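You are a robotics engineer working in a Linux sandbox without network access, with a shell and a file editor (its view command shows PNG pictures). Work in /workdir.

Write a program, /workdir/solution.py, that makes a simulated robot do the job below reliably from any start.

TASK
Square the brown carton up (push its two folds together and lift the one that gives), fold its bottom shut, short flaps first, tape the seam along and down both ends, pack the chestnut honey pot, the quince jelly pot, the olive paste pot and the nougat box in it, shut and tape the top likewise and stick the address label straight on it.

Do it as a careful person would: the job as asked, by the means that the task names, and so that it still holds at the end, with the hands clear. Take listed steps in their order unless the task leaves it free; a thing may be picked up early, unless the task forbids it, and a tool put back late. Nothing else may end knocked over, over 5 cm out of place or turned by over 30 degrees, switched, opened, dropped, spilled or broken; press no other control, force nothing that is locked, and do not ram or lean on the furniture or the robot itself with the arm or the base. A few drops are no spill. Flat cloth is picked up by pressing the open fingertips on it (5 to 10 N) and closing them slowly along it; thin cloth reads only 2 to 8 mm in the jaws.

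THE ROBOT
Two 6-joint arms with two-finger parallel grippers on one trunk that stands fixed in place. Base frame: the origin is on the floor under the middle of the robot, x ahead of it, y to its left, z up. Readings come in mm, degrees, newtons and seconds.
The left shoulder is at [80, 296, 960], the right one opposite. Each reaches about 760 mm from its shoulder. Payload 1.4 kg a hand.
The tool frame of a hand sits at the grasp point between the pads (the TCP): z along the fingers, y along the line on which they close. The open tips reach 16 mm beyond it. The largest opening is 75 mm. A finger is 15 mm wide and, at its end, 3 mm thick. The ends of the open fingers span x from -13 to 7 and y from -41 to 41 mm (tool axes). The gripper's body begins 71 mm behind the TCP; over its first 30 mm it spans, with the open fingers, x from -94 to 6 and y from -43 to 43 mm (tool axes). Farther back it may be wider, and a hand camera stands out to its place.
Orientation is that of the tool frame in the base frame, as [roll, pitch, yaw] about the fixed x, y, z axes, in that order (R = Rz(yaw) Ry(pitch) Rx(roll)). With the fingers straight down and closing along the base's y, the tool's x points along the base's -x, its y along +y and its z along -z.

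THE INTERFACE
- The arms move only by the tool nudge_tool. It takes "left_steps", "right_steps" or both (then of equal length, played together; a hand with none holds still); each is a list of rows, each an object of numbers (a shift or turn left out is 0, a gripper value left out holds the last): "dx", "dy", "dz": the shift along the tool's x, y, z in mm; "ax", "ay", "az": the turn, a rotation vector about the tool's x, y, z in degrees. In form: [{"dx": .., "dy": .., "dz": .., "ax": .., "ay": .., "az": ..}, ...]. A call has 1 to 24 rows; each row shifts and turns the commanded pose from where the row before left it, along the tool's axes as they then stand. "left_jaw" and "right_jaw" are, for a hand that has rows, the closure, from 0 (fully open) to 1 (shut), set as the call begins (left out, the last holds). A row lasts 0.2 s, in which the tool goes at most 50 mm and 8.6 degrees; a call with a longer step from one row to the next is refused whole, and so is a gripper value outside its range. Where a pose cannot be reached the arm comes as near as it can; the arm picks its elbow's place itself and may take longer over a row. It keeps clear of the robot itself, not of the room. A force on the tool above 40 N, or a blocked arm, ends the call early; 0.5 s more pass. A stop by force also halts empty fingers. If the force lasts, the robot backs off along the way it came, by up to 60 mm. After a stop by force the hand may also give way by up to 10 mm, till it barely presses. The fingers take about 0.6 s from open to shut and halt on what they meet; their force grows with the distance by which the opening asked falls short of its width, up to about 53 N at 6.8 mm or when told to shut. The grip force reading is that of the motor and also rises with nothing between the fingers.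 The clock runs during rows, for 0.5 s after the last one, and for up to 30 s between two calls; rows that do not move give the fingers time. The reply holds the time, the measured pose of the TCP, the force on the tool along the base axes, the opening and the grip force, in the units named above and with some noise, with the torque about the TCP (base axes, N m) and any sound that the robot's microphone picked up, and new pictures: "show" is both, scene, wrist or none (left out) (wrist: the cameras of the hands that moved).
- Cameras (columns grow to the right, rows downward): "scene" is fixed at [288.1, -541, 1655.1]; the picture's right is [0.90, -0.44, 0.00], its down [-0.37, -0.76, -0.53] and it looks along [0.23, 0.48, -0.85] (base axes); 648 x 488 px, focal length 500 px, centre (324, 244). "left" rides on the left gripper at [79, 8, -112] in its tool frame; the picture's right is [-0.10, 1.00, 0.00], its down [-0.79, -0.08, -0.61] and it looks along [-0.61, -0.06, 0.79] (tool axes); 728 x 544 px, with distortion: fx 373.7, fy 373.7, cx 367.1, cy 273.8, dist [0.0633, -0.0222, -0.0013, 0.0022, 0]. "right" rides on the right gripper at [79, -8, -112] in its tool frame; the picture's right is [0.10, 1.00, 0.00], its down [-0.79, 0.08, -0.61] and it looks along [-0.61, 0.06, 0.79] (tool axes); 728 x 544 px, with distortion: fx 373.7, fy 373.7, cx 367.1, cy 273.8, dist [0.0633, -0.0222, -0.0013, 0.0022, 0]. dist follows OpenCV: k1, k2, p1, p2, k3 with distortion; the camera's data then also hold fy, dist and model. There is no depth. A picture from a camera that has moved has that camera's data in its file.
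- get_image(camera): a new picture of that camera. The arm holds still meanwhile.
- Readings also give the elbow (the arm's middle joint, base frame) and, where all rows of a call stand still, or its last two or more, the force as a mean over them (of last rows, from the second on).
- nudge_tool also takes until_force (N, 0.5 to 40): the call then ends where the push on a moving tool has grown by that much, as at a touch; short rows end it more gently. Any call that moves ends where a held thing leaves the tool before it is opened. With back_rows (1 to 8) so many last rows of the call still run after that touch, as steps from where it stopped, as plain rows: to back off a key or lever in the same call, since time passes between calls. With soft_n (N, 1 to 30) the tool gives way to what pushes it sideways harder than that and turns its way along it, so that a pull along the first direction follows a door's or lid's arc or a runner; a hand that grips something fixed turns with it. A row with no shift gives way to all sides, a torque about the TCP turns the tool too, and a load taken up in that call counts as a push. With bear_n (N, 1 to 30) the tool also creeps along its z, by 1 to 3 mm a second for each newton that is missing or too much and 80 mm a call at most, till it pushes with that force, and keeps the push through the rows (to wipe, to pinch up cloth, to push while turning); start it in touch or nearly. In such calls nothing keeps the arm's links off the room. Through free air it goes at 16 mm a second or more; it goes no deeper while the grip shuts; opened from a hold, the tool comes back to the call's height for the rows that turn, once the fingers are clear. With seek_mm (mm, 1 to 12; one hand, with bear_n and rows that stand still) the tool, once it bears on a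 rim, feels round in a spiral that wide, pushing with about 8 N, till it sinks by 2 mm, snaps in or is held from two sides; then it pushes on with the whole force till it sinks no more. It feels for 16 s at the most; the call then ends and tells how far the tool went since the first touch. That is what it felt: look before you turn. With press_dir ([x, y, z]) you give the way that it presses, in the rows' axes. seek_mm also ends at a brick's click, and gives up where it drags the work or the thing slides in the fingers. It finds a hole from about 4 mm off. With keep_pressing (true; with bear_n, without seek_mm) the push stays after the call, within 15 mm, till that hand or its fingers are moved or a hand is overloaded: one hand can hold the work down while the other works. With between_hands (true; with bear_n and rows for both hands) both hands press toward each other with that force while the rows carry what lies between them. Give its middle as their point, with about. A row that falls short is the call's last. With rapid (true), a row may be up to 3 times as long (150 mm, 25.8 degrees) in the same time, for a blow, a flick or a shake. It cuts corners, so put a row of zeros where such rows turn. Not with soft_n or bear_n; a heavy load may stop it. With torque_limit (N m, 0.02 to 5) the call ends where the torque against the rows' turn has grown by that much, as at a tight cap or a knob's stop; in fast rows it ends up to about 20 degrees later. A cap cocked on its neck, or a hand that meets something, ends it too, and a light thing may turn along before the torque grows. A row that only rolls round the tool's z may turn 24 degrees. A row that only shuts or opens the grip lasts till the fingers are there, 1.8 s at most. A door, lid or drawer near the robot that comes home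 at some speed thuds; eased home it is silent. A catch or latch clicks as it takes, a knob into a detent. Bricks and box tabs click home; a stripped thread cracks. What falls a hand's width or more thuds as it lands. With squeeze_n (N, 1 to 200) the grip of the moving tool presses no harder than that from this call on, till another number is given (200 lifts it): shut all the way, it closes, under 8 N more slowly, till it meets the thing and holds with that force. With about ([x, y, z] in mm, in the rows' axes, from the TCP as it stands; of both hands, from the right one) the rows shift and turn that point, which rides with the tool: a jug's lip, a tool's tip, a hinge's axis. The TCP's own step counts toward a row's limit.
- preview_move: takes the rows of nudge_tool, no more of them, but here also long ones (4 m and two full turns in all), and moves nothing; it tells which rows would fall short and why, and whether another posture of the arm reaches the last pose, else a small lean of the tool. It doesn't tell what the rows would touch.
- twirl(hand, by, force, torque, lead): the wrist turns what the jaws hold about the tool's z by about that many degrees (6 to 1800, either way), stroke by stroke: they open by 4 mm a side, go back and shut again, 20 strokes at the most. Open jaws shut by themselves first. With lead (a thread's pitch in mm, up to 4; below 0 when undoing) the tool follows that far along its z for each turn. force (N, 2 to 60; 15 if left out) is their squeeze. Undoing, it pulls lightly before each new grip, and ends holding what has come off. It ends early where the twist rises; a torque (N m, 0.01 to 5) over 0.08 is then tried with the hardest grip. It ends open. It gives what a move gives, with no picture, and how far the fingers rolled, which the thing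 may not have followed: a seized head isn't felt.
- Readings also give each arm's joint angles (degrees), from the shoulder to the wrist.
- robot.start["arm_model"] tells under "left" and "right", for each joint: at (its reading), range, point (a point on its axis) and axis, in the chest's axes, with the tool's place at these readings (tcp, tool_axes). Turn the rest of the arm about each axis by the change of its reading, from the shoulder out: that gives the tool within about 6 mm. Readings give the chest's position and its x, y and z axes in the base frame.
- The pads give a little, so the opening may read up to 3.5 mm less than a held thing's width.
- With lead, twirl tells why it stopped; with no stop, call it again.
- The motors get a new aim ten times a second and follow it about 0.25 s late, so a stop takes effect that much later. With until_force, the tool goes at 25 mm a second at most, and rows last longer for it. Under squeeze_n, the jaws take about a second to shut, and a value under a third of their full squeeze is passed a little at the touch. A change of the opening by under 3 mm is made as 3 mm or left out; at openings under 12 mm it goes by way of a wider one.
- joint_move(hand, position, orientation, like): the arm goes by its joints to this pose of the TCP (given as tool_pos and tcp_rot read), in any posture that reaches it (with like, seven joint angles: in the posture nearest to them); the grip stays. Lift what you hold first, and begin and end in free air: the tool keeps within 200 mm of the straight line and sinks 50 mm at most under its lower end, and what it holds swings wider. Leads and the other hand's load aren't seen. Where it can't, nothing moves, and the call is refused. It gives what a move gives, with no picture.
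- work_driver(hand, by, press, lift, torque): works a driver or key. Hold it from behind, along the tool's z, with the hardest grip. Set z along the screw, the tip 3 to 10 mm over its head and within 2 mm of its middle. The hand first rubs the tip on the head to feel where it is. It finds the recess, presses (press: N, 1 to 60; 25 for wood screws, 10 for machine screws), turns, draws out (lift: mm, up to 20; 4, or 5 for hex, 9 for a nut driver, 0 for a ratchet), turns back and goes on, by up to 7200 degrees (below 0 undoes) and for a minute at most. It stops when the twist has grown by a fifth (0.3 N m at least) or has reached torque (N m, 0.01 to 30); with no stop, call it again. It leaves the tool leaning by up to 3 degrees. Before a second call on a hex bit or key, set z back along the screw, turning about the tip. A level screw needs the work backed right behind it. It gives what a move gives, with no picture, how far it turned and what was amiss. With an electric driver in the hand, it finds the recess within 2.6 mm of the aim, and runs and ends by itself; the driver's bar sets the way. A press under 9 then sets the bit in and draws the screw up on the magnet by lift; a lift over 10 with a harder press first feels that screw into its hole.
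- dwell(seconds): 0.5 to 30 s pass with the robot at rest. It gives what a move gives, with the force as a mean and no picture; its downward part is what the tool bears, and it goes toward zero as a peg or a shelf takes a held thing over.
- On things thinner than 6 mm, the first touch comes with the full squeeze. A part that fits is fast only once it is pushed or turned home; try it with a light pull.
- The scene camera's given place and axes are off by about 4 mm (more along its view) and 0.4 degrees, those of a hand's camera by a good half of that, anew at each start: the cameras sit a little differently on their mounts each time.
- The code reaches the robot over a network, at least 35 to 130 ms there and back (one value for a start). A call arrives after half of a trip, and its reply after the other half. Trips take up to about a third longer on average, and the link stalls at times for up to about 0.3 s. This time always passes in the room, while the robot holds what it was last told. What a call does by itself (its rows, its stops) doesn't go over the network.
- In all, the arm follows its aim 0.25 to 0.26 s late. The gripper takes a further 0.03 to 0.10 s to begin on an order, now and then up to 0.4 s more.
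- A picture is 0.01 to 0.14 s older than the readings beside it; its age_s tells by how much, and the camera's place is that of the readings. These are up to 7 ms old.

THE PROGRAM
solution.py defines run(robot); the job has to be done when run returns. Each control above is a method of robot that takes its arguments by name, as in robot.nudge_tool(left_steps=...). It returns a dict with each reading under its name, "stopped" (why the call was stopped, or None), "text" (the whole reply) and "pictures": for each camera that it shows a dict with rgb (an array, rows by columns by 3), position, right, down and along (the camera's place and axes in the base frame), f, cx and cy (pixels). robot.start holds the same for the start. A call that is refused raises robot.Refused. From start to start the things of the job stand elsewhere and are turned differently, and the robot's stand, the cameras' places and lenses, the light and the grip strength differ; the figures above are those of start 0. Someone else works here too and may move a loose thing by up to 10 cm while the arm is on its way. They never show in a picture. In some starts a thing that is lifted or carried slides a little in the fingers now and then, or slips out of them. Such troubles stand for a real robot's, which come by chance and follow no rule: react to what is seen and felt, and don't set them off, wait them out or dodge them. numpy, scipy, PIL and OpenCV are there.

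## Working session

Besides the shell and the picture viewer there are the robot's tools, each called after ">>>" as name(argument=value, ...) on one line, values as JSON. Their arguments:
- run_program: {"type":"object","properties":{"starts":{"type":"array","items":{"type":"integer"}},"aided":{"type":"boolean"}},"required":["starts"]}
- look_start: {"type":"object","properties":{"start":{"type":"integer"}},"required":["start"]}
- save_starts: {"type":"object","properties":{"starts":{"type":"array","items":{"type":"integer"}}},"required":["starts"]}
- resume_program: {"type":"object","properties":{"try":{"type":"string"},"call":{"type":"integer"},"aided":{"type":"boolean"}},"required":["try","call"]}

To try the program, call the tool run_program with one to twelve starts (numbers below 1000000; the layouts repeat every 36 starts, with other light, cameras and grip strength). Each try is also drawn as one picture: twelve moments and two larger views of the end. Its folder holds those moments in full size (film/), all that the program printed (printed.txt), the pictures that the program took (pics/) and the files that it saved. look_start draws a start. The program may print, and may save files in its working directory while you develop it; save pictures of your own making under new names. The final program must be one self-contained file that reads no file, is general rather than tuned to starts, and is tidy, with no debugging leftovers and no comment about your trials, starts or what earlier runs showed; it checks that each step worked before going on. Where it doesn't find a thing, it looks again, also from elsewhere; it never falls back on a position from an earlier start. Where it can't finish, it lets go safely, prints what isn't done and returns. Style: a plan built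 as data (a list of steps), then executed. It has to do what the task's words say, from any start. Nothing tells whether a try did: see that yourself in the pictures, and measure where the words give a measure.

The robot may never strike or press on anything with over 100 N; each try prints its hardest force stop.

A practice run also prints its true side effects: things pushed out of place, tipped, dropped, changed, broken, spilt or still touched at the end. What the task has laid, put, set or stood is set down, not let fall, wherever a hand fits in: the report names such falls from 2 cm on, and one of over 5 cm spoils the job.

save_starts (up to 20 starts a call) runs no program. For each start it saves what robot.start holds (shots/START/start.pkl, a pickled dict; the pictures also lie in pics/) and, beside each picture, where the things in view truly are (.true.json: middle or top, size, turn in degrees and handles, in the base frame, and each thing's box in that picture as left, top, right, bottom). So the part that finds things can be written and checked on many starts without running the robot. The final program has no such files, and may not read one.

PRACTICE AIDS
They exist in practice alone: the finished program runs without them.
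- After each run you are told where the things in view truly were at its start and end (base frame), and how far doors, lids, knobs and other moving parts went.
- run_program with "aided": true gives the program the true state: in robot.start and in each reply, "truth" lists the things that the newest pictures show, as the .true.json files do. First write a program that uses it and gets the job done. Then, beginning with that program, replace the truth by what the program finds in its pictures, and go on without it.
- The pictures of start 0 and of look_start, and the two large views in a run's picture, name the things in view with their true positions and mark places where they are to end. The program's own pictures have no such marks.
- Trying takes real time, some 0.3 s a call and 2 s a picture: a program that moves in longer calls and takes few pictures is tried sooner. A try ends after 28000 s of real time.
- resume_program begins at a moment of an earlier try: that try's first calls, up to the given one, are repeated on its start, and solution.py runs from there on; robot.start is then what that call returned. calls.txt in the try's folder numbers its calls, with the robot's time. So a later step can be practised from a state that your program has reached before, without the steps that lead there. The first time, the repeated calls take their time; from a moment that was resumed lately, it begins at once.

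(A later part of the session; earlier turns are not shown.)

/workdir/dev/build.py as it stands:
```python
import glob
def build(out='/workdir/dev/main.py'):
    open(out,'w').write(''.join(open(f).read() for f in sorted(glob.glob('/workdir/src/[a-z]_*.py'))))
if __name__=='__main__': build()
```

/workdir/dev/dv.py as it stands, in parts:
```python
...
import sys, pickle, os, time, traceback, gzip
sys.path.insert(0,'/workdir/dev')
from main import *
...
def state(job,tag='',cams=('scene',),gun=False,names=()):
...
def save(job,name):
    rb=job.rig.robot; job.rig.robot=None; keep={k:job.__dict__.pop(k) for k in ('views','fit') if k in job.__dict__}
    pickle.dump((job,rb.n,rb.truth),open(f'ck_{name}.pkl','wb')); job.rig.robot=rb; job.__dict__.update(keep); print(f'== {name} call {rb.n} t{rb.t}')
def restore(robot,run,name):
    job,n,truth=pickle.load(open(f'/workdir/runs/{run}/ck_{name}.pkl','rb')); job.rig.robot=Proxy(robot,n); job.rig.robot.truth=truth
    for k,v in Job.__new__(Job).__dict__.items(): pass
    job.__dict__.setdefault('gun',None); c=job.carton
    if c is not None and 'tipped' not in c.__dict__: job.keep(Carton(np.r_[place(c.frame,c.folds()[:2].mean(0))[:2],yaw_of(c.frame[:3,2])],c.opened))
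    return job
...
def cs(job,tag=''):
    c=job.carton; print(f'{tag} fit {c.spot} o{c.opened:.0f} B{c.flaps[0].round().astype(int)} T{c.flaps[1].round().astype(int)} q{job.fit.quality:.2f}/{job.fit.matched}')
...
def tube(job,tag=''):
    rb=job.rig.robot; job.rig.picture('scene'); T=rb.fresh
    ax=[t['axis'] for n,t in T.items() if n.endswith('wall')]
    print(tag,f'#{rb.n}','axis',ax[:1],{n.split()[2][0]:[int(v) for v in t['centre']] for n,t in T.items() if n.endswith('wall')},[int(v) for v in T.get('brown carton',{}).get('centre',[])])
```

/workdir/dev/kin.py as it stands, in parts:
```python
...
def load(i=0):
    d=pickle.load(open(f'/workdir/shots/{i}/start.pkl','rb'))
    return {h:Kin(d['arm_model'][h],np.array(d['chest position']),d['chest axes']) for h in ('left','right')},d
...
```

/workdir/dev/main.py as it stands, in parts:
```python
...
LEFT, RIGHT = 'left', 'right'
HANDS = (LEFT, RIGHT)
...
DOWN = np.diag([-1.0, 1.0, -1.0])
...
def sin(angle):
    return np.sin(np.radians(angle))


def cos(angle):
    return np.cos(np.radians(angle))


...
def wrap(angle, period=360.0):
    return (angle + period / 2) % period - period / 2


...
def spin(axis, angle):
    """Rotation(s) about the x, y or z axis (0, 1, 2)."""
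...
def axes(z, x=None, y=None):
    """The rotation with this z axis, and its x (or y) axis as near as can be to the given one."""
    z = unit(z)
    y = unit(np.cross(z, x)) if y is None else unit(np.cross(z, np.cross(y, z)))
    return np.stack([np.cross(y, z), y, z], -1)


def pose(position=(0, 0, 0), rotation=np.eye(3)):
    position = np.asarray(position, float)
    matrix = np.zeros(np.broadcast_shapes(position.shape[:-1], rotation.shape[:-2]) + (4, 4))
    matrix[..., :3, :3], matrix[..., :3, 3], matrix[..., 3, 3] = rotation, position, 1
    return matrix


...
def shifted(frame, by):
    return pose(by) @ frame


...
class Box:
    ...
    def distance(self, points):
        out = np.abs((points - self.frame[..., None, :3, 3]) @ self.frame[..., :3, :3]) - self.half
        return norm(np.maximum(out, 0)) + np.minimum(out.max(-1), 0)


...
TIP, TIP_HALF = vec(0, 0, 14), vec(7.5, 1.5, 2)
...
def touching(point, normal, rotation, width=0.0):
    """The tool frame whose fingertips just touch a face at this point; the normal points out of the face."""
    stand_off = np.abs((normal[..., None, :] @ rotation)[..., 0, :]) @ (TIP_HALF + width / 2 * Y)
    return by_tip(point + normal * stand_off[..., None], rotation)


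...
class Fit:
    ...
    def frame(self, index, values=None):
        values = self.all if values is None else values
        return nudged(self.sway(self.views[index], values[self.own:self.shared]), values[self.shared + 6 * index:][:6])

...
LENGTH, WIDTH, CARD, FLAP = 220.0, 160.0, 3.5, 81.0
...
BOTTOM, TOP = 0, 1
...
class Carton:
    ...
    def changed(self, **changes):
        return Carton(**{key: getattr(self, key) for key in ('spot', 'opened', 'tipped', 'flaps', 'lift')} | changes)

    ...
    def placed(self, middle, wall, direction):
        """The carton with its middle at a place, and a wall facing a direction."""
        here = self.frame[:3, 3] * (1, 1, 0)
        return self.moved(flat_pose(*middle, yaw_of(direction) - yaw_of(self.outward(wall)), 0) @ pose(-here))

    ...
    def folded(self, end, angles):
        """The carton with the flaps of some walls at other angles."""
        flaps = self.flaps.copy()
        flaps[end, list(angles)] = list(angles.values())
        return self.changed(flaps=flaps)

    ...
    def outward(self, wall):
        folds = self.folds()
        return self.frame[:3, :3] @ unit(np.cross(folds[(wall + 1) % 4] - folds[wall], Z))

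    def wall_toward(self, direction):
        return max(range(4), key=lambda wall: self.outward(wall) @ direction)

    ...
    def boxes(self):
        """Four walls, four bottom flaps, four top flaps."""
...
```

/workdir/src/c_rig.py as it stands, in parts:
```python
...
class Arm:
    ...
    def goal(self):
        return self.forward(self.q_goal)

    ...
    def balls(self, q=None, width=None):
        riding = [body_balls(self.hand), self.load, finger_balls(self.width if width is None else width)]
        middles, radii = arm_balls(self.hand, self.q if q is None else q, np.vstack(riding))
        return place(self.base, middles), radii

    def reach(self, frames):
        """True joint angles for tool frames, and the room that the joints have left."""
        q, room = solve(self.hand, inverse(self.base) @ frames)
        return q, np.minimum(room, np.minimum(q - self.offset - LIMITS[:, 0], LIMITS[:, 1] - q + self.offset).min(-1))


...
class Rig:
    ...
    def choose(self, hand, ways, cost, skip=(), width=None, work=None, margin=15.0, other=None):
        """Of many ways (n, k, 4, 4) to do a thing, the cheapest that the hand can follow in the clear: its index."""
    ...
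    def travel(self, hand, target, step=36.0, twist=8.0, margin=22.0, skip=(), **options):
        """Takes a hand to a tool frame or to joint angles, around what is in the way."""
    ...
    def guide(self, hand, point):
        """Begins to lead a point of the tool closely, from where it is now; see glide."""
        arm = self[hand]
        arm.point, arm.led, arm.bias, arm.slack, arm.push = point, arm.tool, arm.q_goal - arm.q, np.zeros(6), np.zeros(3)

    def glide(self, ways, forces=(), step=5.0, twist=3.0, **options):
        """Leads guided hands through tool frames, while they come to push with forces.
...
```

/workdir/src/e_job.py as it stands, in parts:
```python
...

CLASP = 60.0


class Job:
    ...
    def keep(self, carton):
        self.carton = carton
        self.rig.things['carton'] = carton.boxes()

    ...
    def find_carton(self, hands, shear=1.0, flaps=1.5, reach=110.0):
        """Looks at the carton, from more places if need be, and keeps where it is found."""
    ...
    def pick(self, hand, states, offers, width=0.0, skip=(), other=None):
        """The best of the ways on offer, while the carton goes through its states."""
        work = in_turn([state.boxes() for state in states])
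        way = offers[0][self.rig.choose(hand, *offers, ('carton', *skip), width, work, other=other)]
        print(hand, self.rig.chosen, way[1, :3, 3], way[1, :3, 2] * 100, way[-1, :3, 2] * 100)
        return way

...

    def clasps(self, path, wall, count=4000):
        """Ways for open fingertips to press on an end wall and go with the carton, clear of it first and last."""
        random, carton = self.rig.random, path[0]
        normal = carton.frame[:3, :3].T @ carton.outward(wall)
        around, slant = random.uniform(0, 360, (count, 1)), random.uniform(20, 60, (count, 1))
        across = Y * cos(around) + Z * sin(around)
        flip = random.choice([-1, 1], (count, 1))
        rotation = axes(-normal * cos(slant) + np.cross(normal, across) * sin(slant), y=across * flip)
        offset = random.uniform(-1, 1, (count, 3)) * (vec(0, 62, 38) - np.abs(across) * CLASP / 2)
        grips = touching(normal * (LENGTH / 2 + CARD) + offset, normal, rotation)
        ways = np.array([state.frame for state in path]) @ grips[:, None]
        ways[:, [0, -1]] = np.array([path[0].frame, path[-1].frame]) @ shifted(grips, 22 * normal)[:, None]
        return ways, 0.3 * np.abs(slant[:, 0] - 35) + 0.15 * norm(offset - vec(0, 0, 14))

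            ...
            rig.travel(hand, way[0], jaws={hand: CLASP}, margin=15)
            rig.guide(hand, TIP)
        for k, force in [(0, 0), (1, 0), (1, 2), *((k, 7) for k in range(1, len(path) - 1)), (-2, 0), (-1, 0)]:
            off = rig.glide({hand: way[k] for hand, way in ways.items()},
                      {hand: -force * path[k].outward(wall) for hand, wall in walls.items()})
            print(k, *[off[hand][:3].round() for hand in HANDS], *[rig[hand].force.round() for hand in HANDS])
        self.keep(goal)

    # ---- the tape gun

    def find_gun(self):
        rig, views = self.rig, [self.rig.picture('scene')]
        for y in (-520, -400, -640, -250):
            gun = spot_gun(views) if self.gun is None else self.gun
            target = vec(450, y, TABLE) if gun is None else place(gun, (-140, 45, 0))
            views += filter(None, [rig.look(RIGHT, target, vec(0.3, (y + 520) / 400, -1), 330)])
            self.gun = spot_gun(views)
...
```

>>> resume_program(try="064_start5", call=408, aided=true)

```text
start 5: the program ran to its end; ended at 722 s after 42 calls; force stops 0; side effects: none; picture: runs/066_start5/film.png
truly, at the start (base frame, mm): brown carton middle [368.0, -72.0, 722.0], turned -85.0 degrees; chestnut honey pot middle [424.0, 147.0, 753.0], turned -100.0 degrees; brown carton inside top [324.0, -76.0, 803.0], turned -85.0 degrees; quince jelly pot middle [435.0, 317.0, 753.0], turned -91.0 degrees; olive paste pot middle [496.0, 233.0, 753.0], turned 62.0 degrees; nougat box middle [328.0, 273.0, 755.0], turned -130.0 degrees; address label middle [591.0, 113.0, 795.0], turned -116.0 degrees; brown carton left bottom flap middle [279.0, -49.0, 728.0], turned to 0.0 degrees (shut 90.0, open 0.0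); brown carton front bottom flap middle [277.0, -79.0, 722.0], turned to 0.0 degrees (shut 90.0, open 0.0); brown carton left wall middle [366.0, -42.0, 728.0], turned to 2.0 degrees (shut 90.0, open 0.0); brown carton left top flap middle [453.0, -35.0, 728.0], turned to 0.0 degrees (shut 90.0, open 0.0); brown carton back bottom flap middle [290.0, -239.0, 731.0], turned to 0.0 degrees (shut 90.0, open 0.0); brown carton front top flap middle [459.0, -65.0, 722.0], turned to 0.0 degrees (shut 90.0, open 0.0); brown carton back wall middle [381.0, -232.0, 731.0], turned to 178.0 degrees (shut 90.0, open 0.0); brown carton right bottom flap middle [296.0, -269.0, 725.0], turned to -0.0 degrees (shut 90.0, open 0.0); brown carton right wall middle [383.0, -262.0, 725.0], turned to 2.0 degrees (shut 90.0, open 0.0)
truly, at the end (base frame, mm): brown carton middle [478.0, -57.0, 851.0], turned 134.0 degrees; chestnut honey pot middle [423.0, 150.0, 753.0], turned -101.0 degrees; brown carton inside top [419.0, -113.0, 896.0], turned 134.0 degrees; quince jelly pot middle [435.0, 317.0, 753.0], turned -91.0 degrees; olive paste pot middle [496.0, 233.0, 753.0], turned 62.0 degrees; nougat box middle [328.0, 273.0, 755.0], turned -130.0 degrees; address label middle [601.0, 128.0, 795.0], turned -119.0 degrees; brown carton left bottom flap middle [468.0, -165.0, 898.0], turned to 89.9 degrees (shut 90.0, open 0.0); brown carton right bottom flap middle [370.0, -62.0, 898.0], turned to 89.9 degrees (shut 90.0, open 0.0); brown carton left wall middle [496.0, -195.0, 851.0], turned to 90.0 degrees (shut 90.0, open 0.0); brown carton right wall middle [342.0, -32.0, 851.0], turned to 90.0 degrees (shut 90.0, open 0.0); brown carton front bottom flap middle [449.0, -85.0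, 902.0], turned to 90.2 degrees (shut 90.0, open 0.0); brown carton back bottom flap middle [389.0, -142.0, 902.0], turned to 90.1 degrees (shut 90.0, open 0.0); brown carton left top flap middle [492.0, -190.0, 765.0], turned to 8.8 degrees (shut 90.0, open 0.0); brown carton back wall middle [360.0, -170.0, 851.0], turned to 90.0 degrees (shut 90.0, open 0.0); brown carton right top flap middle [343.0, -33.0, 764.0], turned to 0.6 degrees (shut 90.0, open 0.0)
truly, parts that move: brown carton left bottom flap turns from 90 (shut) to 0 (open) degrees: 0 at the start, 0 to 89.9 on the way, 89.9 at the end; brown carton front bottom flap turns from 90 (shut) to 0 (open) degrees: 0 at the start, 0 to 90.2 on the way, 90.2 at the end; brown carton left wall turns from 90 (shut) to 0 (open) degrees: 2 at the start, 2 to 90 on the way, 90 at the end; brown carton left top flap turns from 90 (shut) to 0 (open) degrees: 0 at the start, 0 to 8.8 on the way, 8.8 at the end; brown carton back bottom flap turns from 90 (shut) to 0 (open) degrees: 0 at the start, 0 to 90.2 on the way, 90.1 at the end; brown carton front top flap turns from 90 (shut) to 0 (open) degrees: 0 at the start, 0 to 0 on the way, 0 at the end; brown carton back wall turns from 90 (shut) to 0 (open) degrees: 178 at the start, 90 to 178 on the way, 90 at the end; brown carton right bottom flap turns from 90 (shut) to 0 (open) degrees: -0 at the start, -0 to 89.9 on the way, 89.9 at the end
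3, 852]} [483, -39, 852]
shut 30 9 [-1. -3.  5.] [ 6. -5. -1.] [-6.  6. -4.] [ 7. -6. -2.]  #417 axis [[-0.04, 0.03, 1.0]] {'l': [504, -174, 882], 'r': [341, -21, 872], 'b': [367, -157, 876]} [479, -38, 877]
shut 30 9 [ 1. -3.  2.] [ 9. -5. -3.] [-4.  2. -1.] [ 9. -6. -1.]  #419 axis [[-0.03, 0.02, 1.0]] {'r': [340, -20, 876], 'l': [502, -175, 883], 'b': [364, -156, 879]} [478, -38, 880]
shut 0 9 [-0. -0. -3.] [ 4. -6.  1.] [-6.  6.  2.] [ 7. -8.  4.]  #421 axis [[0.0, 0.0, 1.0]] {'l': [507, -173, 851], 'r': [341, -23, 851], 'b': [369, -159, 851]} [479, -37, 851]
shut 0 18 [-3.  1. -4.] [  4. -11.   1.] [-16.  17.   1.] [ 14. -16.   6.]  #423 axis [[0.0, 0.0, 1.0]] {'l': [510, -171, 851], 'r': [342, -24, 851], 'b': [372, -159, 851]} [480, -36, 851]
shut 30 18 [-0. -1.  2.] [ 9. -9.  1.] [-13.  12.  -5.] [ 13. -11.  -2.]  #425 axis [[-0.02, 0.02, 1.0]] {'l': [503, -173, 879], 'r': [339, -21, 874], 'b': [366, -157, 876]} [477, -37, 876]
shut 0 18 [-0.  1. -4.] [ 8. -7.  0.] [-14.  12.   8.] [ 11. -12.   4.]  #427 axis [[0.0, 0.0, 1.0]] {'r': [340, -24, 851], 'l': [505, -174, 851], 'b': [367, -159, 851]} [477, -38, 851]
left [25.6 17.2  0.1] [50.1] [0.]
right [12.5 14.3 18. ] [64.3] [24.]
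pad 0 9 [-0.  0. -1.] [ -1. -11.  -2.] [-6.  6. -5.] [12. -8.  6.]  #436 axis [[0.0, 0.0, 1.0]] {'r': [340, -24, 851], 'l': [506, -173, 851], 'b': [368, -159, 851]} [478, -38, 851]
pad 30 9 [ 4. -5.  2.] [ 9. -9.  3.] [-7.  7. -5.] [ 7. -6. -1.]  #438 axis [[-0.01, -0.03, 1.0]] {'r': [336, -18, 879], 'l': [495, -175, 876], 'b': [358, -155, 875]} [473, -38, 879]
pad 30 9 [ 7. -7.  1.] [13. -9. -1.] [-4.  3. -2.] [ 5. -6. -1.]  #440 axis [[-0.03, -0.03, 1.0]] {'r': [334, -16, 880], 'l': [492, -175, 879], 'b': [355, -153, 876]} [471, -38, 883]
pad 0 9 [ 7. -6. -0.] [ 11. -11.  -1.] [-8.  7.  3.] [ 5. -6.  5.]  #442 axis [[0.0, 0.0, 1.0]] {'r': [333, -17, 851], 'l': [495, -172, 851], 'b': [357, -154, 851]} [471, -36, 851]
pad 0 18 [ 4. -6. -2.] [ 11. -17.  -1.] [-18.  14.  -3.] [ 10. -16.   9.]  #444 axis [[0.0, 0.0, 1.0]] {'r': [334, -17, 851], 'l': [496, -171, 851], 'b': [359, -153, 851]} [472, -34, 851]
pad 30 18 [ 6. -7.  2.] [ 12. -19.   2.] [-15.  11.  -6.] [ 14. -11.  -0.]  #446 axis [[0.01, 0.01, 1.0]] {'r': [331, -16, 877], 'l': [495, -168, 876], 'b': [357, -152, 878]} [469, -32, 875]
pad 0 18 [ 9. -9. -2.] [ 19. -17.  -1.] [-14.  12.   5.] [ 15. -11.  10.]  #448 axis [[0.0, 0.0, 1.0]] {'r': [329, -13, 852], 'l': [489, -169, 851], 'b': [352, -150, 852]} [466, -32, 852]
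```

```bash
cd /workdir && python - <<'E'
s=open('src/e_job.py').read()
a=s.index("    def clasps(self"); b=s.index("    # ---- the tape gun")
s=s[:a]+'''    def clasps(self, path, wall, spot, count=4000):
        """Ways for shut fingertips to press on a spot of an end wall and go with the carton; and their cost."""
        random, carton = self.rig.random, path[0]
        normal = carton.frame[:3, :3].T @ carton.outward(wall)
        around, slant = random.uniform(0, 360, (count, 1)), random.uniform(25, 66, (count, 1))
        rotation = axes((Y * cos(around) + Z * sin(around)) * sin(slant) - normal * cos(slant),
                        random.normal(0, 1, (count, 3)))
        grips = touching(normal * (LENGTH / 2 + CARD) + np.r_[0, spot], normal, rotation)
        ways = np.array([state.frame for state in path]) @ grips[:, None]
        ways[:, [0, -1]] = np.array([path[0].frame, path[-1].frame]) @ shifted(grips, 22 * normal)[:, None]
        return ways, 0.3 * np.abs(slant[:, 0] - 45)

    def tip_over(self, goal, spot, leftward):
        """Takes the carton between both hands' fingertips and sets it down a quarter turn on, as the goal shows it."""
        rig, start = self.rig, self.carton
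        change = np.r_[goal.spot[:2] - start.spot[:2], wrap(goal.spot[2] - start.spot[2])]
        path = [start] * 2 + [start.changed(spot=start.spot + change * k, lift=14,
                                            tipped=start.tipped + k * (goal.tipped - start.tipped))
                              for k in np.linspace(0, 1, 7)] + [goal] * 2
        walls = {LEFT: start.wall_toward(leftward), RIGHT: start.wall_toward(-leftward)}
        ways = {hand: self.pick(hand, path, self.clasps(path, wall, spot), 0, ['other']) for hand, wall in walls.items()}
        for hand, way in ways.items():
            rig.travel(hand, way[0], jaws={hand: 0}, margin=15)
            rig.guide(hand, TIP)
        for k, force in [(0, 0), (1, 0), (1, 3), *((k, 12) for k in range(1, len(path) - 1)), (-2, 0), (-1, 0)]:
            off = rig.glide({hand: way[k] for hand, way in ways.items()},
                            {hand: -force * path[k].outward(wall) for hand, wall in walls.items()})
            HOOK(self, k, off)
        self.keep(goal)

'''+s[b:]
s=s.replace("CLASP = 60.0\n","def HOOK(*a): pass\n")
open('src/e_job.py','w').write(s)
E
python dev/build.py
cat > solution.py <<'E'
import sys; sys.path.insert(0,'/workdir/dev')
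from dv import *
def hook(job,k,off):
    if k in (2,4,6,8,9): print(k,*[off[h][:3].round() for h in HANDS],end=' '); tube(job)
def run(robot):
    main.HOOK=hook
    job=restore(robot,'064_start5','gunless'); rig=job.rig; SEAM=spin(2,122.)@X; FAR=np.cross(SEAM,Z)
    c=job.carton; L=c.wall_toward(SEAM); print(L,c.wall_toward(FAR))
    job.tip_over(c.changed(tipped=0).placed((420,-120),L,spin(2,100.)@X),(60,22),SEAM)
    job.find_carton([RIGHT],shear=.3,flaps=3); cs(job); save(job,'side')
    job.tip_over(job.carton.changed(tipped=-90).placed((410,-90),L,spin(2,110.)@X),(-20,30),SEAM)
    job.find_carton([RIGHT],shear=.3,flaps=3); cs(job); save(job,'upright')
E
python dev/dry.py | tail -30
```

```text
3 0
left [ 8.4  2.5 64.7] [277.5 -71.8 836.4] [ 83.1  26.2 -49.1] [-40.4 -53.6 -74.1]
right [ 7.9 20.  39. ] [ 468.1 -240.3  831.9] [ 25.   95.3 -17.2] [-24.5  39.7 -88.5]
2 [-0.  0.  0.] [ 0. -0. -0.] 4 [-0.  0.  0.] [ 0. -0. -0.] 6 [-0. -0.  0.] [ 0. -0. -0.] 8 [ 0. -0.  0.] [-0. -0.  0.] 9 [ 0. -0.  0.] [-0. -0.  0.]  fit [ 420.  -120.2 -170. ] o90 B[90 90 90 90] T[ 1  7 -4  0] q1.00/100
== side call 427 t0
left [13.4 16.1  3.1] [360.   -0.7 788.5] [ 71.1 -58.8 -38.6] [-12.5 -79.1 -59.8]
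right [ 3.5 15.5 47.5] [ 403.9 -255.2  785.5] [ 52.8  84.1 -11.7] [-35.9  65.3 -66.6]
2 [ 0. -0. -0.] [ 0.  0. -0.] 4 [ 0. -0. -0.] [ 0. -0. -0.] 6 [ 0. -0. -0.] [ 0. -0. -0.] 8 [ 0. -0. -0.] [ 0. -0. -0.] 9 [ 0. -0.  0.] [ 0. -0. -0.]  fit [ 410.1  -90.2 -160.2] o90 B[90 90 90 90] T[ 1  7 -4  0] q1.00/100
== upright call 446 t0
DRY OK 1.7
```

```bash
cd /workdir && python - <<'E'
s=open('src/e_job.py').read()
a=s.index("    def clasps(self"); b=s.index("    def tip_over")
s=s[:a]+'''    def clasps(self, path, wall, spot, count=3000):
        """Ways for shut fingertips to press on a spot of an end wall and go with the carton; and their cost.

        The hand may turn less than the carton, which then swings on the fingertips by its own weight.
        """
        random, carton = self.rig.random, path[0]
        normal = carton.frame[:3, :3].T @ carton.outward(wall)
        around, slant, lag = random.uniform((0, 25, 0), (360, 66, 0.7), (count, 1, 3)).T[..., None].swapaxes(1, 2)
        rotation = axes((Y * cos(around) + Z * sin(around)) * sin(slant) - normal * cos(slant),
                        random.normal(0, 1, (count, 1, 3)))
        rotation = spin(0, lag[..., 0] * [carton.tipped - state.tipped for state in path]) @ rotation
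        grips = touching(normal * (LENGTH / 2 + CARD) + np.r_[0, spot], normal, rotation)
        grips[:, [0, -1]] = shifted(grips[:, [0, -1]], 22 * normal)
        self.lag = lag.ravel()
        return np.array([state.frame for state in path]) @ grips, (0.3 * np.abs(slant - 45) + 40 * lag).ravel()

'''+s[b:]
s=s.replace("        way = offers[0][self.rig.choose(hand, *offers, ('carton', *skip), width, work, other=other)]\n","        self.k = self.rig.choose(hand, *offers, ('carton', *skip), width, work, other=other)\n        way = offers[0][self.k]\n")
open('src/e_job.py','w').write(s)
E
python dev/build.py
cat > dev/t15.py <<'E'
from dv import *
class R: start={}; Refused=KeyError
job=restore(R(),'064_start5','gunless'); rig=job.rig; SEAM=spin(2,122.)@X; VERBOSE[0]=False
c=job.carton; L=c.wall_toward(SEAM)
import io,contextlib
def test(start,goal,spot):
    change = np.r_[goal.spot[:2] - start.spot[:2], wrap(goal.spot[2] - start.spot[2])]
    path = [start] * 2 + [start.changed(spot=start.spot + change * k, lift=14, tipped=start.tipped + k * (goal.tipped - start.tipped)) for k in np.linspace(0, 1, 7)] + [goal] * 2
    o=''
    for h,w in ((LEFT,L),(RIGHT,(L+2)%4)):
        try:
            with contextlib.redirect_stdout(io.StringIO()): job.pick(h,path,job.clasps(path,w,spot),0,['other'])
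            o+=f' {h[0]} {rig.chosen.round()} lag{job.lag[job.k]:.2f}'
        except Trouble: o+=' none'
    return o
for sg in (-1,1):
  for mid,seam in (((420,-120),122),((420,-120),100),((450,-100),100),((420,-70),110),((400,-70),90)):
    a=c.placed((420,-120),L,SEAM); b=c.changed(tipped=90+sg*90).placed(mid,L,spin(2,float(seam))@X); d=c.changed(tipped=90+sg*180).placed((420,-120),L,SEAM)
    print(sg,mid,seam,test(a,b,(-sg*60,22)),'|',test(b,d,(sg*20,30)))
E
cd dev && python t15.py
```

```text
-1 (420, -120) 122  l [21. 19.  8.] lag0.05 r [17. 21. 31.] lag0.40 |  l [24. 18. 12.] lag0.19 r [20. 19. 28.] lag0.34
-1 (420, -120) 100  l [29. 20. 12.] lag0.17 r [17. 22. 22.] lag0.39 |  l [27. 15.  3.] lag0.06 r [19. 16. 25.] lag0.47
-1 (450, -100) 100  l [19. 21. 15.] lag0.06 r [14. 22. 22.] lag0.41 |  l [25. 18.  4.] lag0.02 r [21. 22. 24.] lag0.43
-1 (420, -70) 110  l [26. 17.  9.] lag0.08 r [19. 17. 26.] lag0.47 |  l [17. 18.  7.] lag0.16 r [19. 22. 24.] lag0.35
-1 (400, -70) 90  l [15. 14. 11.] lag0.17 r [18. 23. 15.] lag0.08 |  l [17. 19.  2.] lag0.02 r [13. 19. 32.] lag0.67
1 (420, -120) 122  l [32. 16.  1.] lag0.01 r [21. 20. 30.] lag0.39 |  l [30. 17. 12.] lag0.28 r [21. 20. 28.] lag0.39
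1 (420, -120) 100  l [31. 19.  2.] lag0.01 r [17. 22. 28.] lag0.45 |  l [21. 18.  5.] lag0.10 r [20. 15. 22.] lag0.18
1 (450, -100) 100  l [16. 20.  1.] lag0.01 r [20. 14. 26.] lag0.49 |  l [18. 19. 12.] lag0.27 r [16. 21. 19.] lag0.07
1 (420, -70) 110  l [20. 17.  4.] lag0.08 r [20. 16. 32.] lag0.55 |  l [29. 16. 15.] lag0.37 r [12. 21. 23.] lag0.06
1 (400, -70) 90  l [34. 17.  3.] lag0.05 r [16. 22. 28.] lag0.60 |  l [26. 15.  9.] lag0.19 r [16. 22. 13.] lag0.08
```

```bash
cd /workdir && cat > solution.py <<'E'
import sys; sys.path.insert(0,'/workdir/dev')
from dv import *
def hook(job,k,off):
    if k in (2,4,6,8,9): print(k,*[off[h][:3].round() for h in HANDS],end=' '); tube(job)
def run(robot):
    main.HOOK=hook
    job=restore(robot,'064_start5','gunless'); rig=job.rig; SEAM=spin(2,122.)@X; FAR=np.cross(SEAM,Z)
    c=job.carton; L=c.wall_toward(SEAM)
    job.tip_over(c.changed(tipped=0).placed((420,-120),L,SEAM),(60,22),SEAM)
    job.find_carton([RIGHT],shear=.3,flaps=3); cs(job); save(job,'side')
    job.tip_over(job.carton.changed(tipped=-90).placed((420,-120),L,SEAM),(-20,30),SEAM)
    job.find_carton([RIGHT],shear=.3,flaps=3); cs(job); save(job,'upright')
E
python dev/dry.py | tail -3
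```

```text
2 [ 0. -0. -0.] [-0.  0.  0.] 4 [ 0. -0.  0.] [-0.  0.  0.] 6 [ 0. -0. -0.] [-0.  0.  0.] 8 [-0.  0. -0.] [-0.  0.  0.] 9 [-0.  0.  0.] [-0.  0.  0.]  fit [ 420.1 -120.2 -148.2] o90 B[90 90 90 90] T[ 1  7 -4  0] q1.00/100
== upright call 446 t0
DRY OK 1.0
```

>>> resume_program(try="064_start5", call=408, aided=true)

```text
start 5: the program ran to its end; ended at 732 s after 50 calls; force stops 0; side effects: none; picture: runs/067_start5/film.png
truly, at the start (base frame, mm): brown carton middle [368.0, -72.0, 722.0], turned -85.0 degrees; chestnut honey pot middle [424.0, 147.0, 753.0], turned -100.0 degrees; brown carton inside top [324.0, -76.0, 803.0], turned -85.0 degrees; quince jelly pot middle [435.0, 317.0, 753.0], turned -91.0 degrees; olive paste pot middle [496.0, 233.0, 753.0], turned 62.0 degrees; nougat box middle [328.0, 273.0, 755.0], turned -130.0 degrees; address label middle [591.0, 113.0, 795.0], turned -116.0 degrees; brown carton left bottom flap middle [279.0, -49.0, 728.0], turned to 0.0 degrees (shut 90.0, open 0.0); brown carton front bottom flap middle [277.0, -79.0, 722.0], turned to 0.0 degrees (shut 90.0, open 0.0); brown carton left wall middle [366.0, -42.0, 728.0], turned to 2.0 degrees (shut 90.0, open 0.0); brown carton left top flap middle [453.0, -35.0, 728.0], turned to 0.0 degrees (shut 90.0, open 0.0); brown carton back bottom flap middle [290.0, -239.0, 731.0], turned to 0.0 degrees (shut 90.0, open 0.0); brown carton front top flap middle [459.0, -65.0, 722.0], turned to 0.0 degrees (shut 90.0, open 0.0); brown carton back wall middle [381.0, -232.0, 731.0], turned to 178.0 degrees (shut 90.0, open 0.0); brown carton right bottom flap middle [296.0, -269.0, 725.0], turned to -0.0 degrees (shut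 90.0, open 0.0); brown carton right wall middle [383.0, -262.0, 725.0], turned to 2.0 degrees (shut 90.0, open 0.0)
truly, at the end (base frame, mm): brown carton middle [354.0, -162.0, 772.0], turned 120.0 degrees; chestnut honey pot middle [423.0, 150.0, 753.0], turned -101.0 degrees; brown carton inside top [425.0, -121.0, 728.0], turned 120.0 degrees; quince jelly pot middle [435.0, 317.0, 753.0], turned -91.0 degrees; olive paste pot middle [496.0, 233.0, 753.0], turned 62.0 degrees; nougat box middle [328.0, 273.0, 755.0], turned -130.0 degrees; address label middle [601.0, 128.0, 795.0], turned -119.0 degrees; brown carton right wall middle [369.0, -24.0, 772.0], turned to 89.9 degrees (shut 90.0, open 0.0); brown carton right top flap middle [369.0, -24.0, 860.0], turned to 0.6 degrees (shut 90.0, open 0.0); brown carton right bottom flap middle [390.0, -59.0, 726.0], turned to 89.8 degrees (shut 90.0, open 0.0); brown carton front bottom flap middle [389.0, -141.0, 722.0], turned to 90.1 degrees (shut 90.0, open 0.0); brown carton front top flap middle [355.0, -161.0, 864.0], turned to 1.0 degrees (shut 90.0, open 0.0); brown carton back bottom flap middle [461.0, -100.0, 722.0], turned to 90.1 degrees (shut 90.0, open 0.0); brown carton back wall middle [496.0, -80.0, 772.0], turned to 90.1 degrees (shut 90.0, open 0.0); brown carton back top flap middle [499.0, -79.0, 864.0], turned to -4.0 degrees (shut 90.0, open 0.0); brown carton left bottom flap middle [461.0, -183.0, 726.0], turned to 89.8 degrees (shut 90.0, open 0.0)
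truly, parts that move: brown carton left bottom flap turns from 90 (shut) to 0 (open) degrees: 0 at the start, 0 to 89.9 on the way, 89.8 at the end; brown carton front bottom flap turns from 90 (shut) to 0 (open) degrees: 0 at the start, 0 to 90.2 on the way, 90.1 at the end; brown carton left wall turns from 90 (shut) to 0 (open) degrees: 2 at the start, 2 to 89.9 on the way, 89.9 at the end; brown carton left top flap turns from 90 (shut) to 0 (open) degrees: 0 at the start, 0 to 8.8 on the way, 8.8 at the end; brown carton back bottom flap turns from 90 (shut) to 0 (open) degrees: 0 at the start, 0 to 90.2 on the way, 90.1 at the end; brown carton front top flap turns from 90 (shut) to 0 (open) degrees: 0 at the start, 0 to 1 on the way, 1 at the end; brown carton back wall turns from 90 (shut) to 0 (open) degrees: 178 at the start, 90.1 to 178 on the way, 90.1 at the end; brown carton right bottom flap turns from 90 (shut) to 0 (open) degrees: -0 at the start, -0 to 89.9 on the way, 89.8 at the end
left [17.3 15.6 17.4] [283.  -63.9 839.3] [ 57.2 -42.3 -70.3] [-17.5 -94.6 -27.4]
right [17.2 20.8 31.9] [ 468.7 -240.   834.3] [ 23.2  91.1 -34. ] [ -4.1  47.1 -88.1]
2 [-2. -1.  1.] [ 5. -5.  3.]  #416 axis [[0.04, 0.05, 1.0]] {'r': [341, -25, 857], 'l': [509, -172, 857], 'b': [371, -160, 862]} [479, -37, 852]
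4 [-3.  1. -2.] [ 4. -5.  0.]  #419 axis [[0.51, 0.48, 0.71]] {'r': [343, -30, 871], 'l': [496, -193, 871], 'b': [377, -152, 929]} [462, -72, 814]
6 [-1.  3. -3.] [ 4. -5.  0.]  #422 axis [[0.76, 0.63, -0.17]] {'r': [318, -53, 849], 'l': [459, -226, 843], 'b': [401, -132, 927]} [377, -146, 766]
8 [-1.  3. -2.] [ 3. -6. -3.]  #425 axis [[0.83, 0.52, -0.21]] {'r': [351, -34, 812], 'l': [471, -222, 812], 'b': [425, -119, 892]} [397, -137, 732]
9 [  4.   5. -10.] [ 4. -7.  0.]  #427 axis [[0.83, 0.53, -0.15]] {'r': [349, -33, 810], 'l': [469, -222, 810], 'b': [419, -121, 891]} [399, -134, 729]
 fit [ 405.1 -127.2 -147. ] o90 B[90 90 90 90] T[ 0  9 -4  0] q0.92/82
== side call 432 t698.9
left [15.6 21.8 17.9] [308.  -33.5 789.9] [ 50.6 -71.3 -48.6] [  8.  -97.8 -19.1]
right [17.1 20.9 28.8] [ 439.9 -256.6  788.6] [ 41.3  84.5 -33.9] [-13.2  48.8 -86.3]
2 [-0.  2.  0.] [ 6. -7.  3.]  #440 axis [[0.84, 0.53, -0.13]] {'r': [351, -29, 809], 'l': [470, -219, 810], 'b': [419, -118, 891]} [402, -130, 729]
4 [-1.  3. -1.] [ 2. -7. -1.]  #443 axis [[-0.21, -0.17, -0.96]] {'l': [454, -233, 799], 'r': [335, -43, 791], 'b': [462, -97, 773]} [327, -179, 817]
6 [-5.  2. -2.] [ 2. -6.  1.]  #446 axis [[-0.34, -0.21, -0.92]] {'r': [343, -39, 800], 'l': [456, -232, 802], 'b': [464, -98, 768]} [335, -174, 834]
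8 [-3.  3.  2.] [ 2. -6. -1.]  #449 axis [[-0.04, -0.07, -1.0]] {'r': [368, -26, 778], 'l': [481, -218, 787], 'b': [495, -81, 777]} [354, -163, 788]
9 [-3.  4. -6.] [ 3. -4.  2.]  #451 axis [[0.0, 0.0, -1.0]] {'r': [370, -24, 772], 'l': [482, -218, 772], 'b': [496, -80, 772]} [355, -162, 772]
 fit [ 421.5 -122.3 -150.3] o90 B[89 90 90 90] T[ 1  9 -5  0] q0.94/130
== upright call 458 t731.9
```

```bash
cd /workdir && sed -i 's/(-20,30)/(-10,32)/' solution.py && cat dev/layouts.py; python - <<'E'
import json,glob,numpy as np
for s in range(36):
    T={}
    for f in glob.glob(f'shots/{s}/pics/*.true.json'):
        for t in json.load(open(f))['things']: T[t['name']]=t
    def p(n,y=False):
        t=T.get(n)
        if t is None: return '     -    '+('     ' if y else '')
        return f"{int(t['centre'][0]):4d},{int(t['centre'][1]):4d} "+(f"{int(t['yaw']):4d} " if y else '')
    g=[n for n in T if 'gun' in n]
    print(f'{s:2d} C',p('brown carton',1),'|',p('chestnut honey pot'),p('quince jelly pot'),p('olive paste pot'),p('nougat box',1),'| F',p('label feeder',1),'| G',p(g[0] if g else '',1))
E
```

```text
from dv import *
import json,glob
def layout(s):
    T={}
    for f in glob.glob(f'/workdir/shots/{s}/pics/*.true.json'):
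        for t in json.load(open(f))['things']: T[t['name']]=t
    return T
def carton_spot(T):
    if 'brown carton' in T: c=T['brown carton']; return vec(c['centre'][0],c['centre'][1],c['yaw']+90)
    for n,off in (('brown carton back wall',160),('brown carton right wall',190),('brown carton left wall',-30)):
        if n in T:
            w=T[n]; top=-np.array(w['axis']); yaw=yaw_of(top); return np.r_[np.array(w['centre'][:2])+off*vec(-sin(yaw),cos(yaw)),yaw]
if __name__=='__main__':
    ims=[];S=0.26
    for s in range(36):
        T=layout(s); im=np.full((int(720*S),int(1250*S),3),255,np.uint8)
        px=lambda p:np.stack([(480-np.asarray(p)[...,1])*S,(840-np.asarray(p)[...,0])*S],-1).astype(np.int32)
        def poly(c,col): cv2.fillConvexPoly(im,cv2.convexHull(px(c)),col)
        for x in (200,400,600): cv2.line(im,tuple(px([x,480]).tolist()),tuple(px([x,-800]).tolist()),(220,220,220))
        for y in (300,0,-300): cv2.line(im,tuple(px([0,y]).tolist()),tuple(px([900,y]).tolist()),(220,220,220))
        poly(TRUNK[0].corners(),(90,90,90))
        sp=carton_spot(T)
        if sp is not None:
            for p in Carton(sp).parts(): poly(p,(90,160,210))
        for n,t in T.items():
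            if 'size' in t and 'centre' in t and 'carton' not in n:
                col=(0,0,220) if 'gun' in n else (0,160,0) if 'pot' in n else (220,60,0) if 'noug' in n else (40,40,40) if 'feeder' in n else (200,200,200) if 'address' in n else (200,0,200)
                if 'pot' in n: cv2.circle(im,tuple(px(t['centre']).tolist()),int(26*S+.5),col,-1)
                else: poly(Box(flat_pose(*t['centre'][:2],t['yaw']),t['size']).corners(),col)
        cv2.putText(im,str(s),(3,15),0,.55,(0,0,0)); cv2.rectangle(im,(0,0),im.shape[1::-1],(0,0,0)); ims.append(im)
    cv2.imwrite('/workdir/v/a.png',np.vstack([np.hstack(ims[i:i+6]) for i in range(0,36,6)]))
 0 C  441, -71  -73  |  611, 291   414, 142   475, 221   464, 318  105  | F  632, 158  -95  | G      -         
 1 C  495, -92 -100  |  374, 275   401, 184   483, 114   586, 194   18  | F      -          | G      -         
 2 C  445,-230  -90  |  449,  18   357,  73   455, 130   476, -73   83  | F      -          | G      -         
 3 C  395,-130  -90  |  265, 113   318, 222   236, 199   408, 201   21  | F  536,  90  -90  | G      -         
 4 C  395,-130  -90  |  315,  32   565, -26   422,  35   525, 195   96  | F      -          | G      -         
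 5 C  368, -72  -85  |  424, 147   435, 317   496, 233   328, 273 -130  | F      -          | G      -         
 6 C  414, -73  -83  |  348, 302   247, 133   396, 142   561, 283  -69  | F  540, 141 -111  | G      -         
 7 C  444,-202  -74  |  536, 222   382,  85   435, -12   482,  79  159  | F      -          | G      -         
 8 C  449, -50  -77  |  427, 157   399, 242   341, 353   469, 353  147  | F      -          | G      -         
 9 C  485,-195  -83  |  324,  11   305,  96   445,  73   329, 194   40  | F  646,  -4  -72  | G      -         
10 C  374, -22  -91  |  293, 144   207,  88   396, 371   235, 240  -56  | F  506, 184  -78  | G      -         
11 C  326, -43  -71  |  355, 233   348, 328   438, 159   271, 182   91  | F  587, 133  -75  | G      -         
12 C  422,-163 -104  |  319, 197   464,  57   332,  16   420, 153   18  | F      -          | G      -         
13 C  400,-224 -101  |  366,  -6   385,  82   391, 177   553, 198  -94  | F  596,  51 -117  | G      -         
14 C  443, -60  -94  |  357, 109   325, 215   468, 110   519, 302  145  | F      -          | G      -         
15 C  401,-194   -8  |  467, 214   451, 136   319,  56   392, -14   11  | F      -          | G      -         
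16 C  395, -80  -90  |  267,  96   233, 205   434,  72   309, 282  -22  | F      -          | G      -         
17 C  471,-125  -85  |  264,  69   351,  48   434,  50   321, 197 -134  | F  579, 104 -120  | G      -         
18 C  395, -80  -90  |  276,  85   301, 277   395, 105   421, 172  173  | F      -          | G      -         
19 C  398,-171 -100  |      -      351,  69   232,  -6   356, 156  -70  | F  514,  49  -69  | G      -         
20 C  495,-130  -90  |  418, 154   498,  28   523, 241   395,  62  154  | F  636,  90  -90  | G      -         
21 C  474,-200  -90  |  474,   5   408, 116   479, 195   374, 189   20  | F  636,  40  -90  | G      -         
22 C  471,-181 -105  |  499,  27   413, 107   599, 177   459, 202  -91  | F      -          | G      -         
23 C  446,-173  -62  |  329, 132   316,  38   471,  12   505, 132  180  | F      -          | G      -         
24 C  301,-122  -98  |  230,  46   258, 206   371,  58   344, 169 -174  | F      -          | G      -         
25 C  359,-144  -79  |  252,  53   253, 137   404,  35   412, 217  -81  | F  538,  85 -105  | G      -         
26 C  487, -55  -75  |  416, 159   368, 299   546, 292   523, 172  145  | F      -          | G      -         
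27 C  444,-172  -83  |  328,  14   330, 103   483,  23   471, 157   25  | F      -          | G      -         
28 C  467, -48  -87  |  273, 233   283, 378   415, 138   408, 242  -88  | F  559, 189 -105  | G      -         
29 C  442,-141 -104  |  441, 118   336,  85   440, 236   340, 286  -13  | F      -          | G      -         
30 C  485, -49  -76  |  413, 235   517, 216   507, 300   525, 130 -158  | F      -          | G      -         
31 C  395,-130  -90  |  306, 104   310, 218   472, 220   395, 108   54  | F  536,  90  -90  | G      -         
32 C  399,-138  -95  |  439, 136   343,  71   458,  25   484, 252    0  | F      -          | G      -         
33 C  445,-180  -90  |  295,  -5   359, 137   467, -20   470, 124  159  | F      -          | G      -         
34 C  454,-152 -105  |  303,  65   389, 290   431,  62   448, 179   22  | F      -          | G      -         
35 C  469,-167  -89  |  572, 221   439, 244   424,  87   511,  75 -105  | F      -          | G      -         
```

```bash
cd /workdir/dev && python layouts.py && python - <<'E'
import cv2
print(cv2.imread('/workdir/v/a.png').shape)
E
```

```text
(1122, 1950, 3)
```

View /workdir/v/a.png

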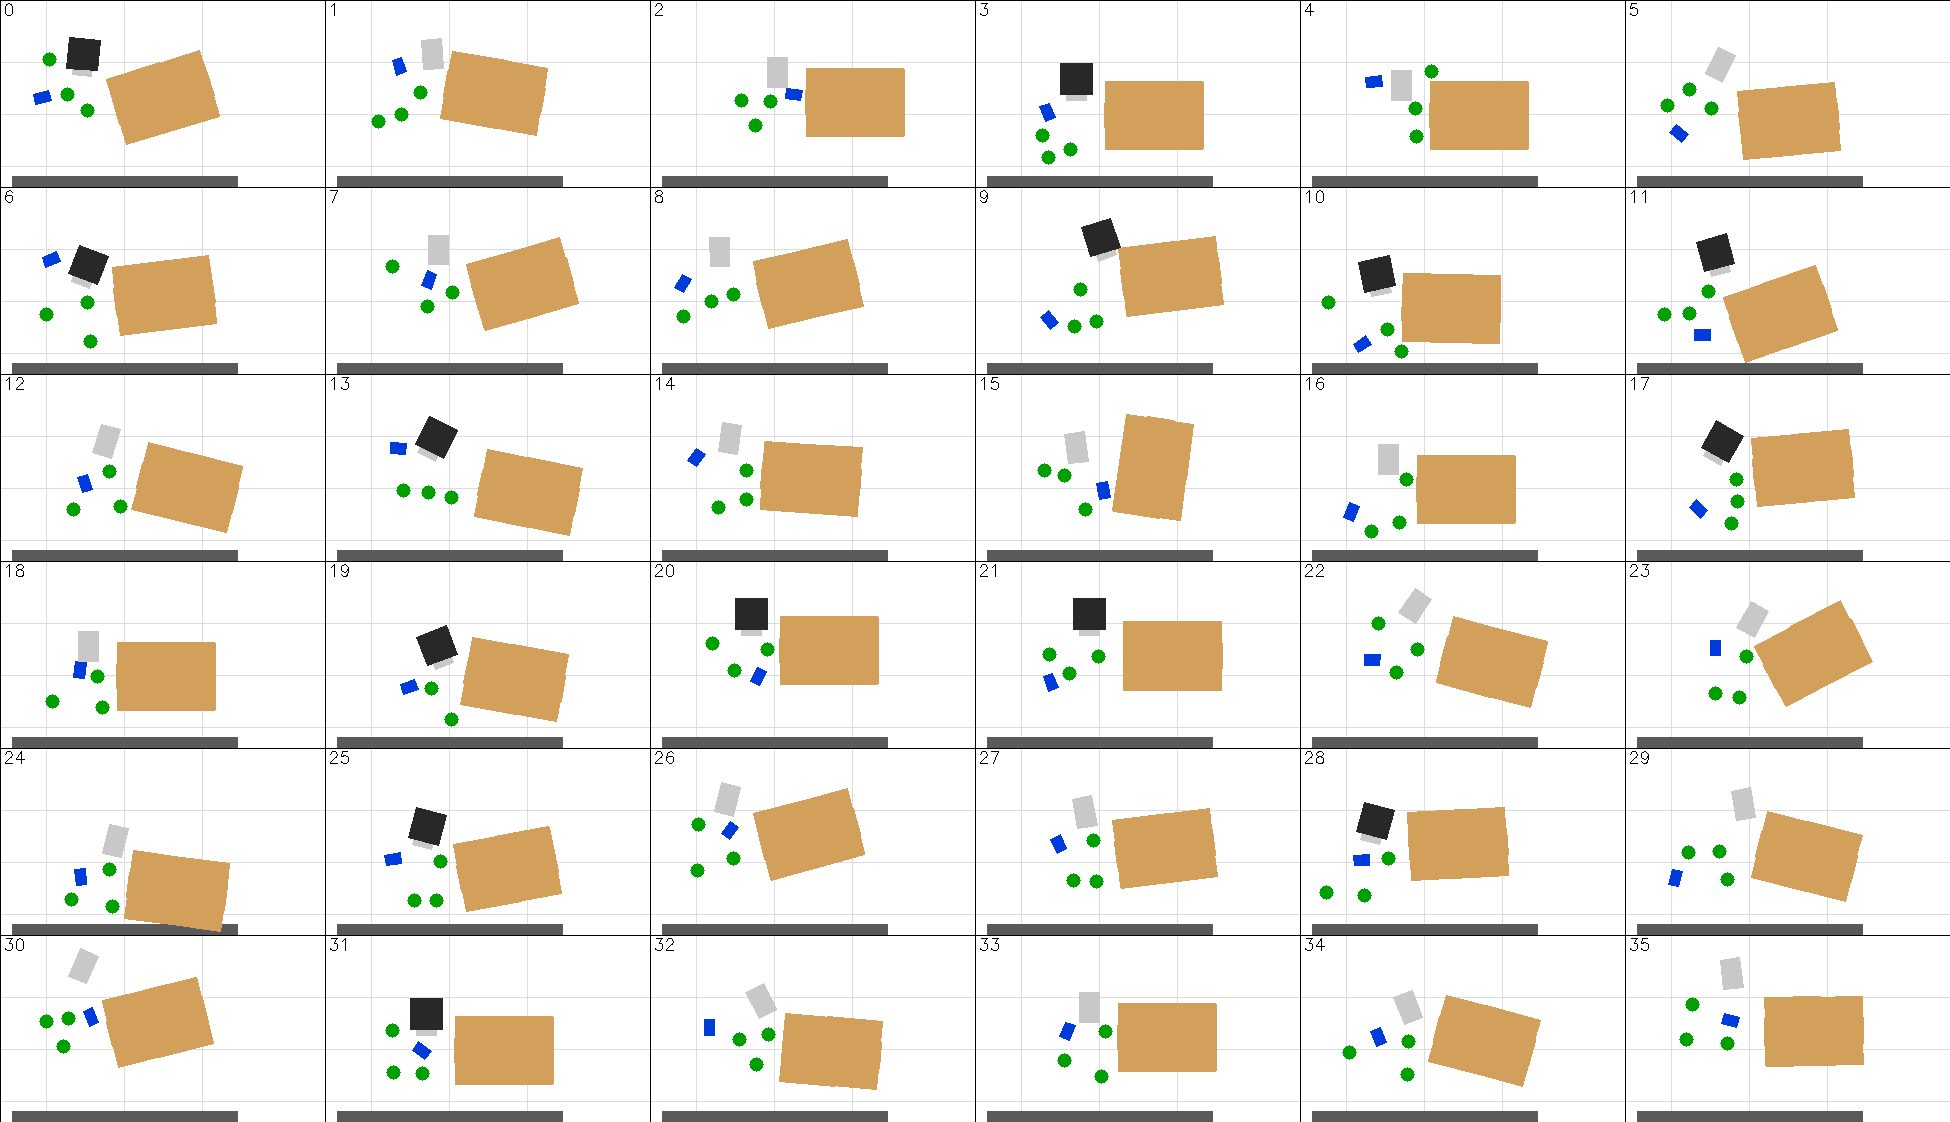

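```bash
cd /workdir && cat > dev/t16.py <<'E'
from dv import *
class R: start={}; Refused=KeyError
job=restore(R(),'067_start5','upright'); rig=job.rig; r=rig.random
c0=job.carton.changed(flaps=np.array([[90]*4,[0]*4])); L=c0.wall_toward(spin(2,122.)@X)
rig.things={}
def grid(hand,mid,seam,splay={}):
    c=c0.placed(mid,L,spin(2,float(seam))@X); S=c.outward(L); F=np.cross(S,Z)
    c=c.folded(TOP,{c.wall_toward({'L':S,'R':-S,'F':F,'N':-F}[k]):a for k,a in splay.items()}); bx=c.boxes(); bx=bx[:4]+bx[8:]
    print(hand,mid,seam,splay)
    for v in (40,0,-40):
        o=''
        for u in (72,36,0,-36,-72):
            n=500; yaw=r.uniform(-180,180,n); be=r.uniform(-40,40,n); Rr=spin(2,yaw)@DOWN@spin(1,be)
            p=np.r_[c.frame[:2,3],727+66-14]+S*u+F*v
            q,room=rig[hand].reach(pose(p,Rr)); ok=np.where(room>8)[0]
            if not len(ok): o+='       --      '; continue
            m,rad=rig[hand].balls(q[ok],62); g=np.min([(b.distance(m)-rad).min(-1) for b in bx],0); k=g.argmax()
            o+=f' {g[k]:3.0f} b{be[ok[k]]:3.0f} y{wrap(yaw[ok[k]]-seam-180):4.0f} '
        print(o)
grid(LEFT,(420,-120),122); grid(LEFT,(380,-40),122); grid(LEFT,(380,-40),122,{'L':-30,'R':-30}); grid(LEFT,(380,-40),122,{'L':-30}); grid(LEFT,(380,-20),90);  grid(LEFT,(380,-20),45); grid(LEFT,(380,-20),160); grid(RIGHT,(420,-120),122)
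E
cd dev && python t16.py
```

```text
left (420, -120) 122 {}
  -2 b 13 y -60    4 b 10 y -98   -0 b 17 y-104   -9 b-40 y  45        --      
  -2 b-16 y -19   -2 b-15 y   6   -3 b-32 y  72   -2 b-39 y -24   -9 b-37 y  13 
  -1 b  1 y  39    3 b 13 y  97    2 b  8 y 121  -11 b-37 y -47  -14 b-38 y  31 
left (380, -40) 122 {}
   4 b 24 y -46    4 b 10 y -87    4 b 11 y -87    1 b  8 y -86  -10 b-28 y  41 
   7 b 11 y  11   -1 b  9 y -12    7 b  2 y  13    5 b-30 y -21   -0 b-38 y   4 
   4 b 19 y  33    3 b  9 y  87    4 b 11 y  81    4 b 12 y 105   -4 b  9 y 120 
left (380, -40) 122 {'L': -30, 'R': -30}
   5 b 23 y -38    4 b 11 y -74    4 b 10 y -83    1 b 15 y -83   -9 b-27 y  46 
  17 b 13 y   3   22 b  7 y  -1   22 b -4 y  -1   18 b-22 y   2   18 b-35 y  -9 
   5 b 16 y  36    4 b 11 y  85    1 b  6 y  68    3 b 13 y 106   -1 b 14 y 124 
left (380, -40) 122 {'L': -30}
   5 b 24 y -38    4 b 12 y -73    4 b 11 y -72    5 b 12 y -90  -11 b 22 y 125 
  15 b 13 y  -0   15 b  1 y  -2   20 b -5 y  -4   11 b-28 y -16   -5 b-39 y -11 
   5 b  5 y  45    0 b  6 y  61    4 b 12 y 110   -0 b 17 y 116   -6 b 20 y 119 
left (380, -20) 90 {}
   5 b 26 y -39    1 b 19 y -57    1 b  7 y -51   -4 b-39 y  76  -11 b-27 y 120 
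   5 b 12 y -14   -0 b  9 y -17    8 b  3 y   5    4 b-31 y  28   -1 b-38 y  -4 
   1 b 12 y  38   -2 b -0 y  76   -1 b  9 y 114    1 b 18 y 151    1 b  8 y 128 
left (380, -20) 45 {}
  -5 b 32 y -21   -6 b-38 y  83   -4 b 11 y-154   -5 b-37 y  79   -5 b 39 y-161 
   8 b 29 y -10    6 b 17 y -12    7 b  1 y -14    6 b 17 y-167    9 b 24 y-170 
   0 b 11 y  32    0 b  5 y  62   -0 b  2 y  93   -1 b  6 y 129   -0 b 11 y 148 
left (380, -20) 160 {}
  -1 b 19 y -25    2 b 11 y -61    4 b 10 y -65    3 b  9 y-100    2 b 15 y-134 
   8 b 11 y  -7   -2 b-17 y -15    1 b  6 y   2    2 b-22 y   5   -7 b-36 y  29 
   6 b 20 y  43    3 b 12 y  87    4 b 10 y  85   -1 b 13 y  77  -11 b-39 y -44 
right (420, -120) 122 {}
   3 b 30 y -26   -1 b 28 y -29   -2 b  9 y -30   -6 b-37 y  77   -8 b 37 y -11 
   8 b 33 y  -8   10 b 18 y -10    9 b  3 y   4    7 b 15 y-175    6 b 21 y-169 
  -1 b  9 y  41   -1 b-15 y  90   -1 b  6 y 122   -1 b  1 y  99    1 b  5 y 131 
```

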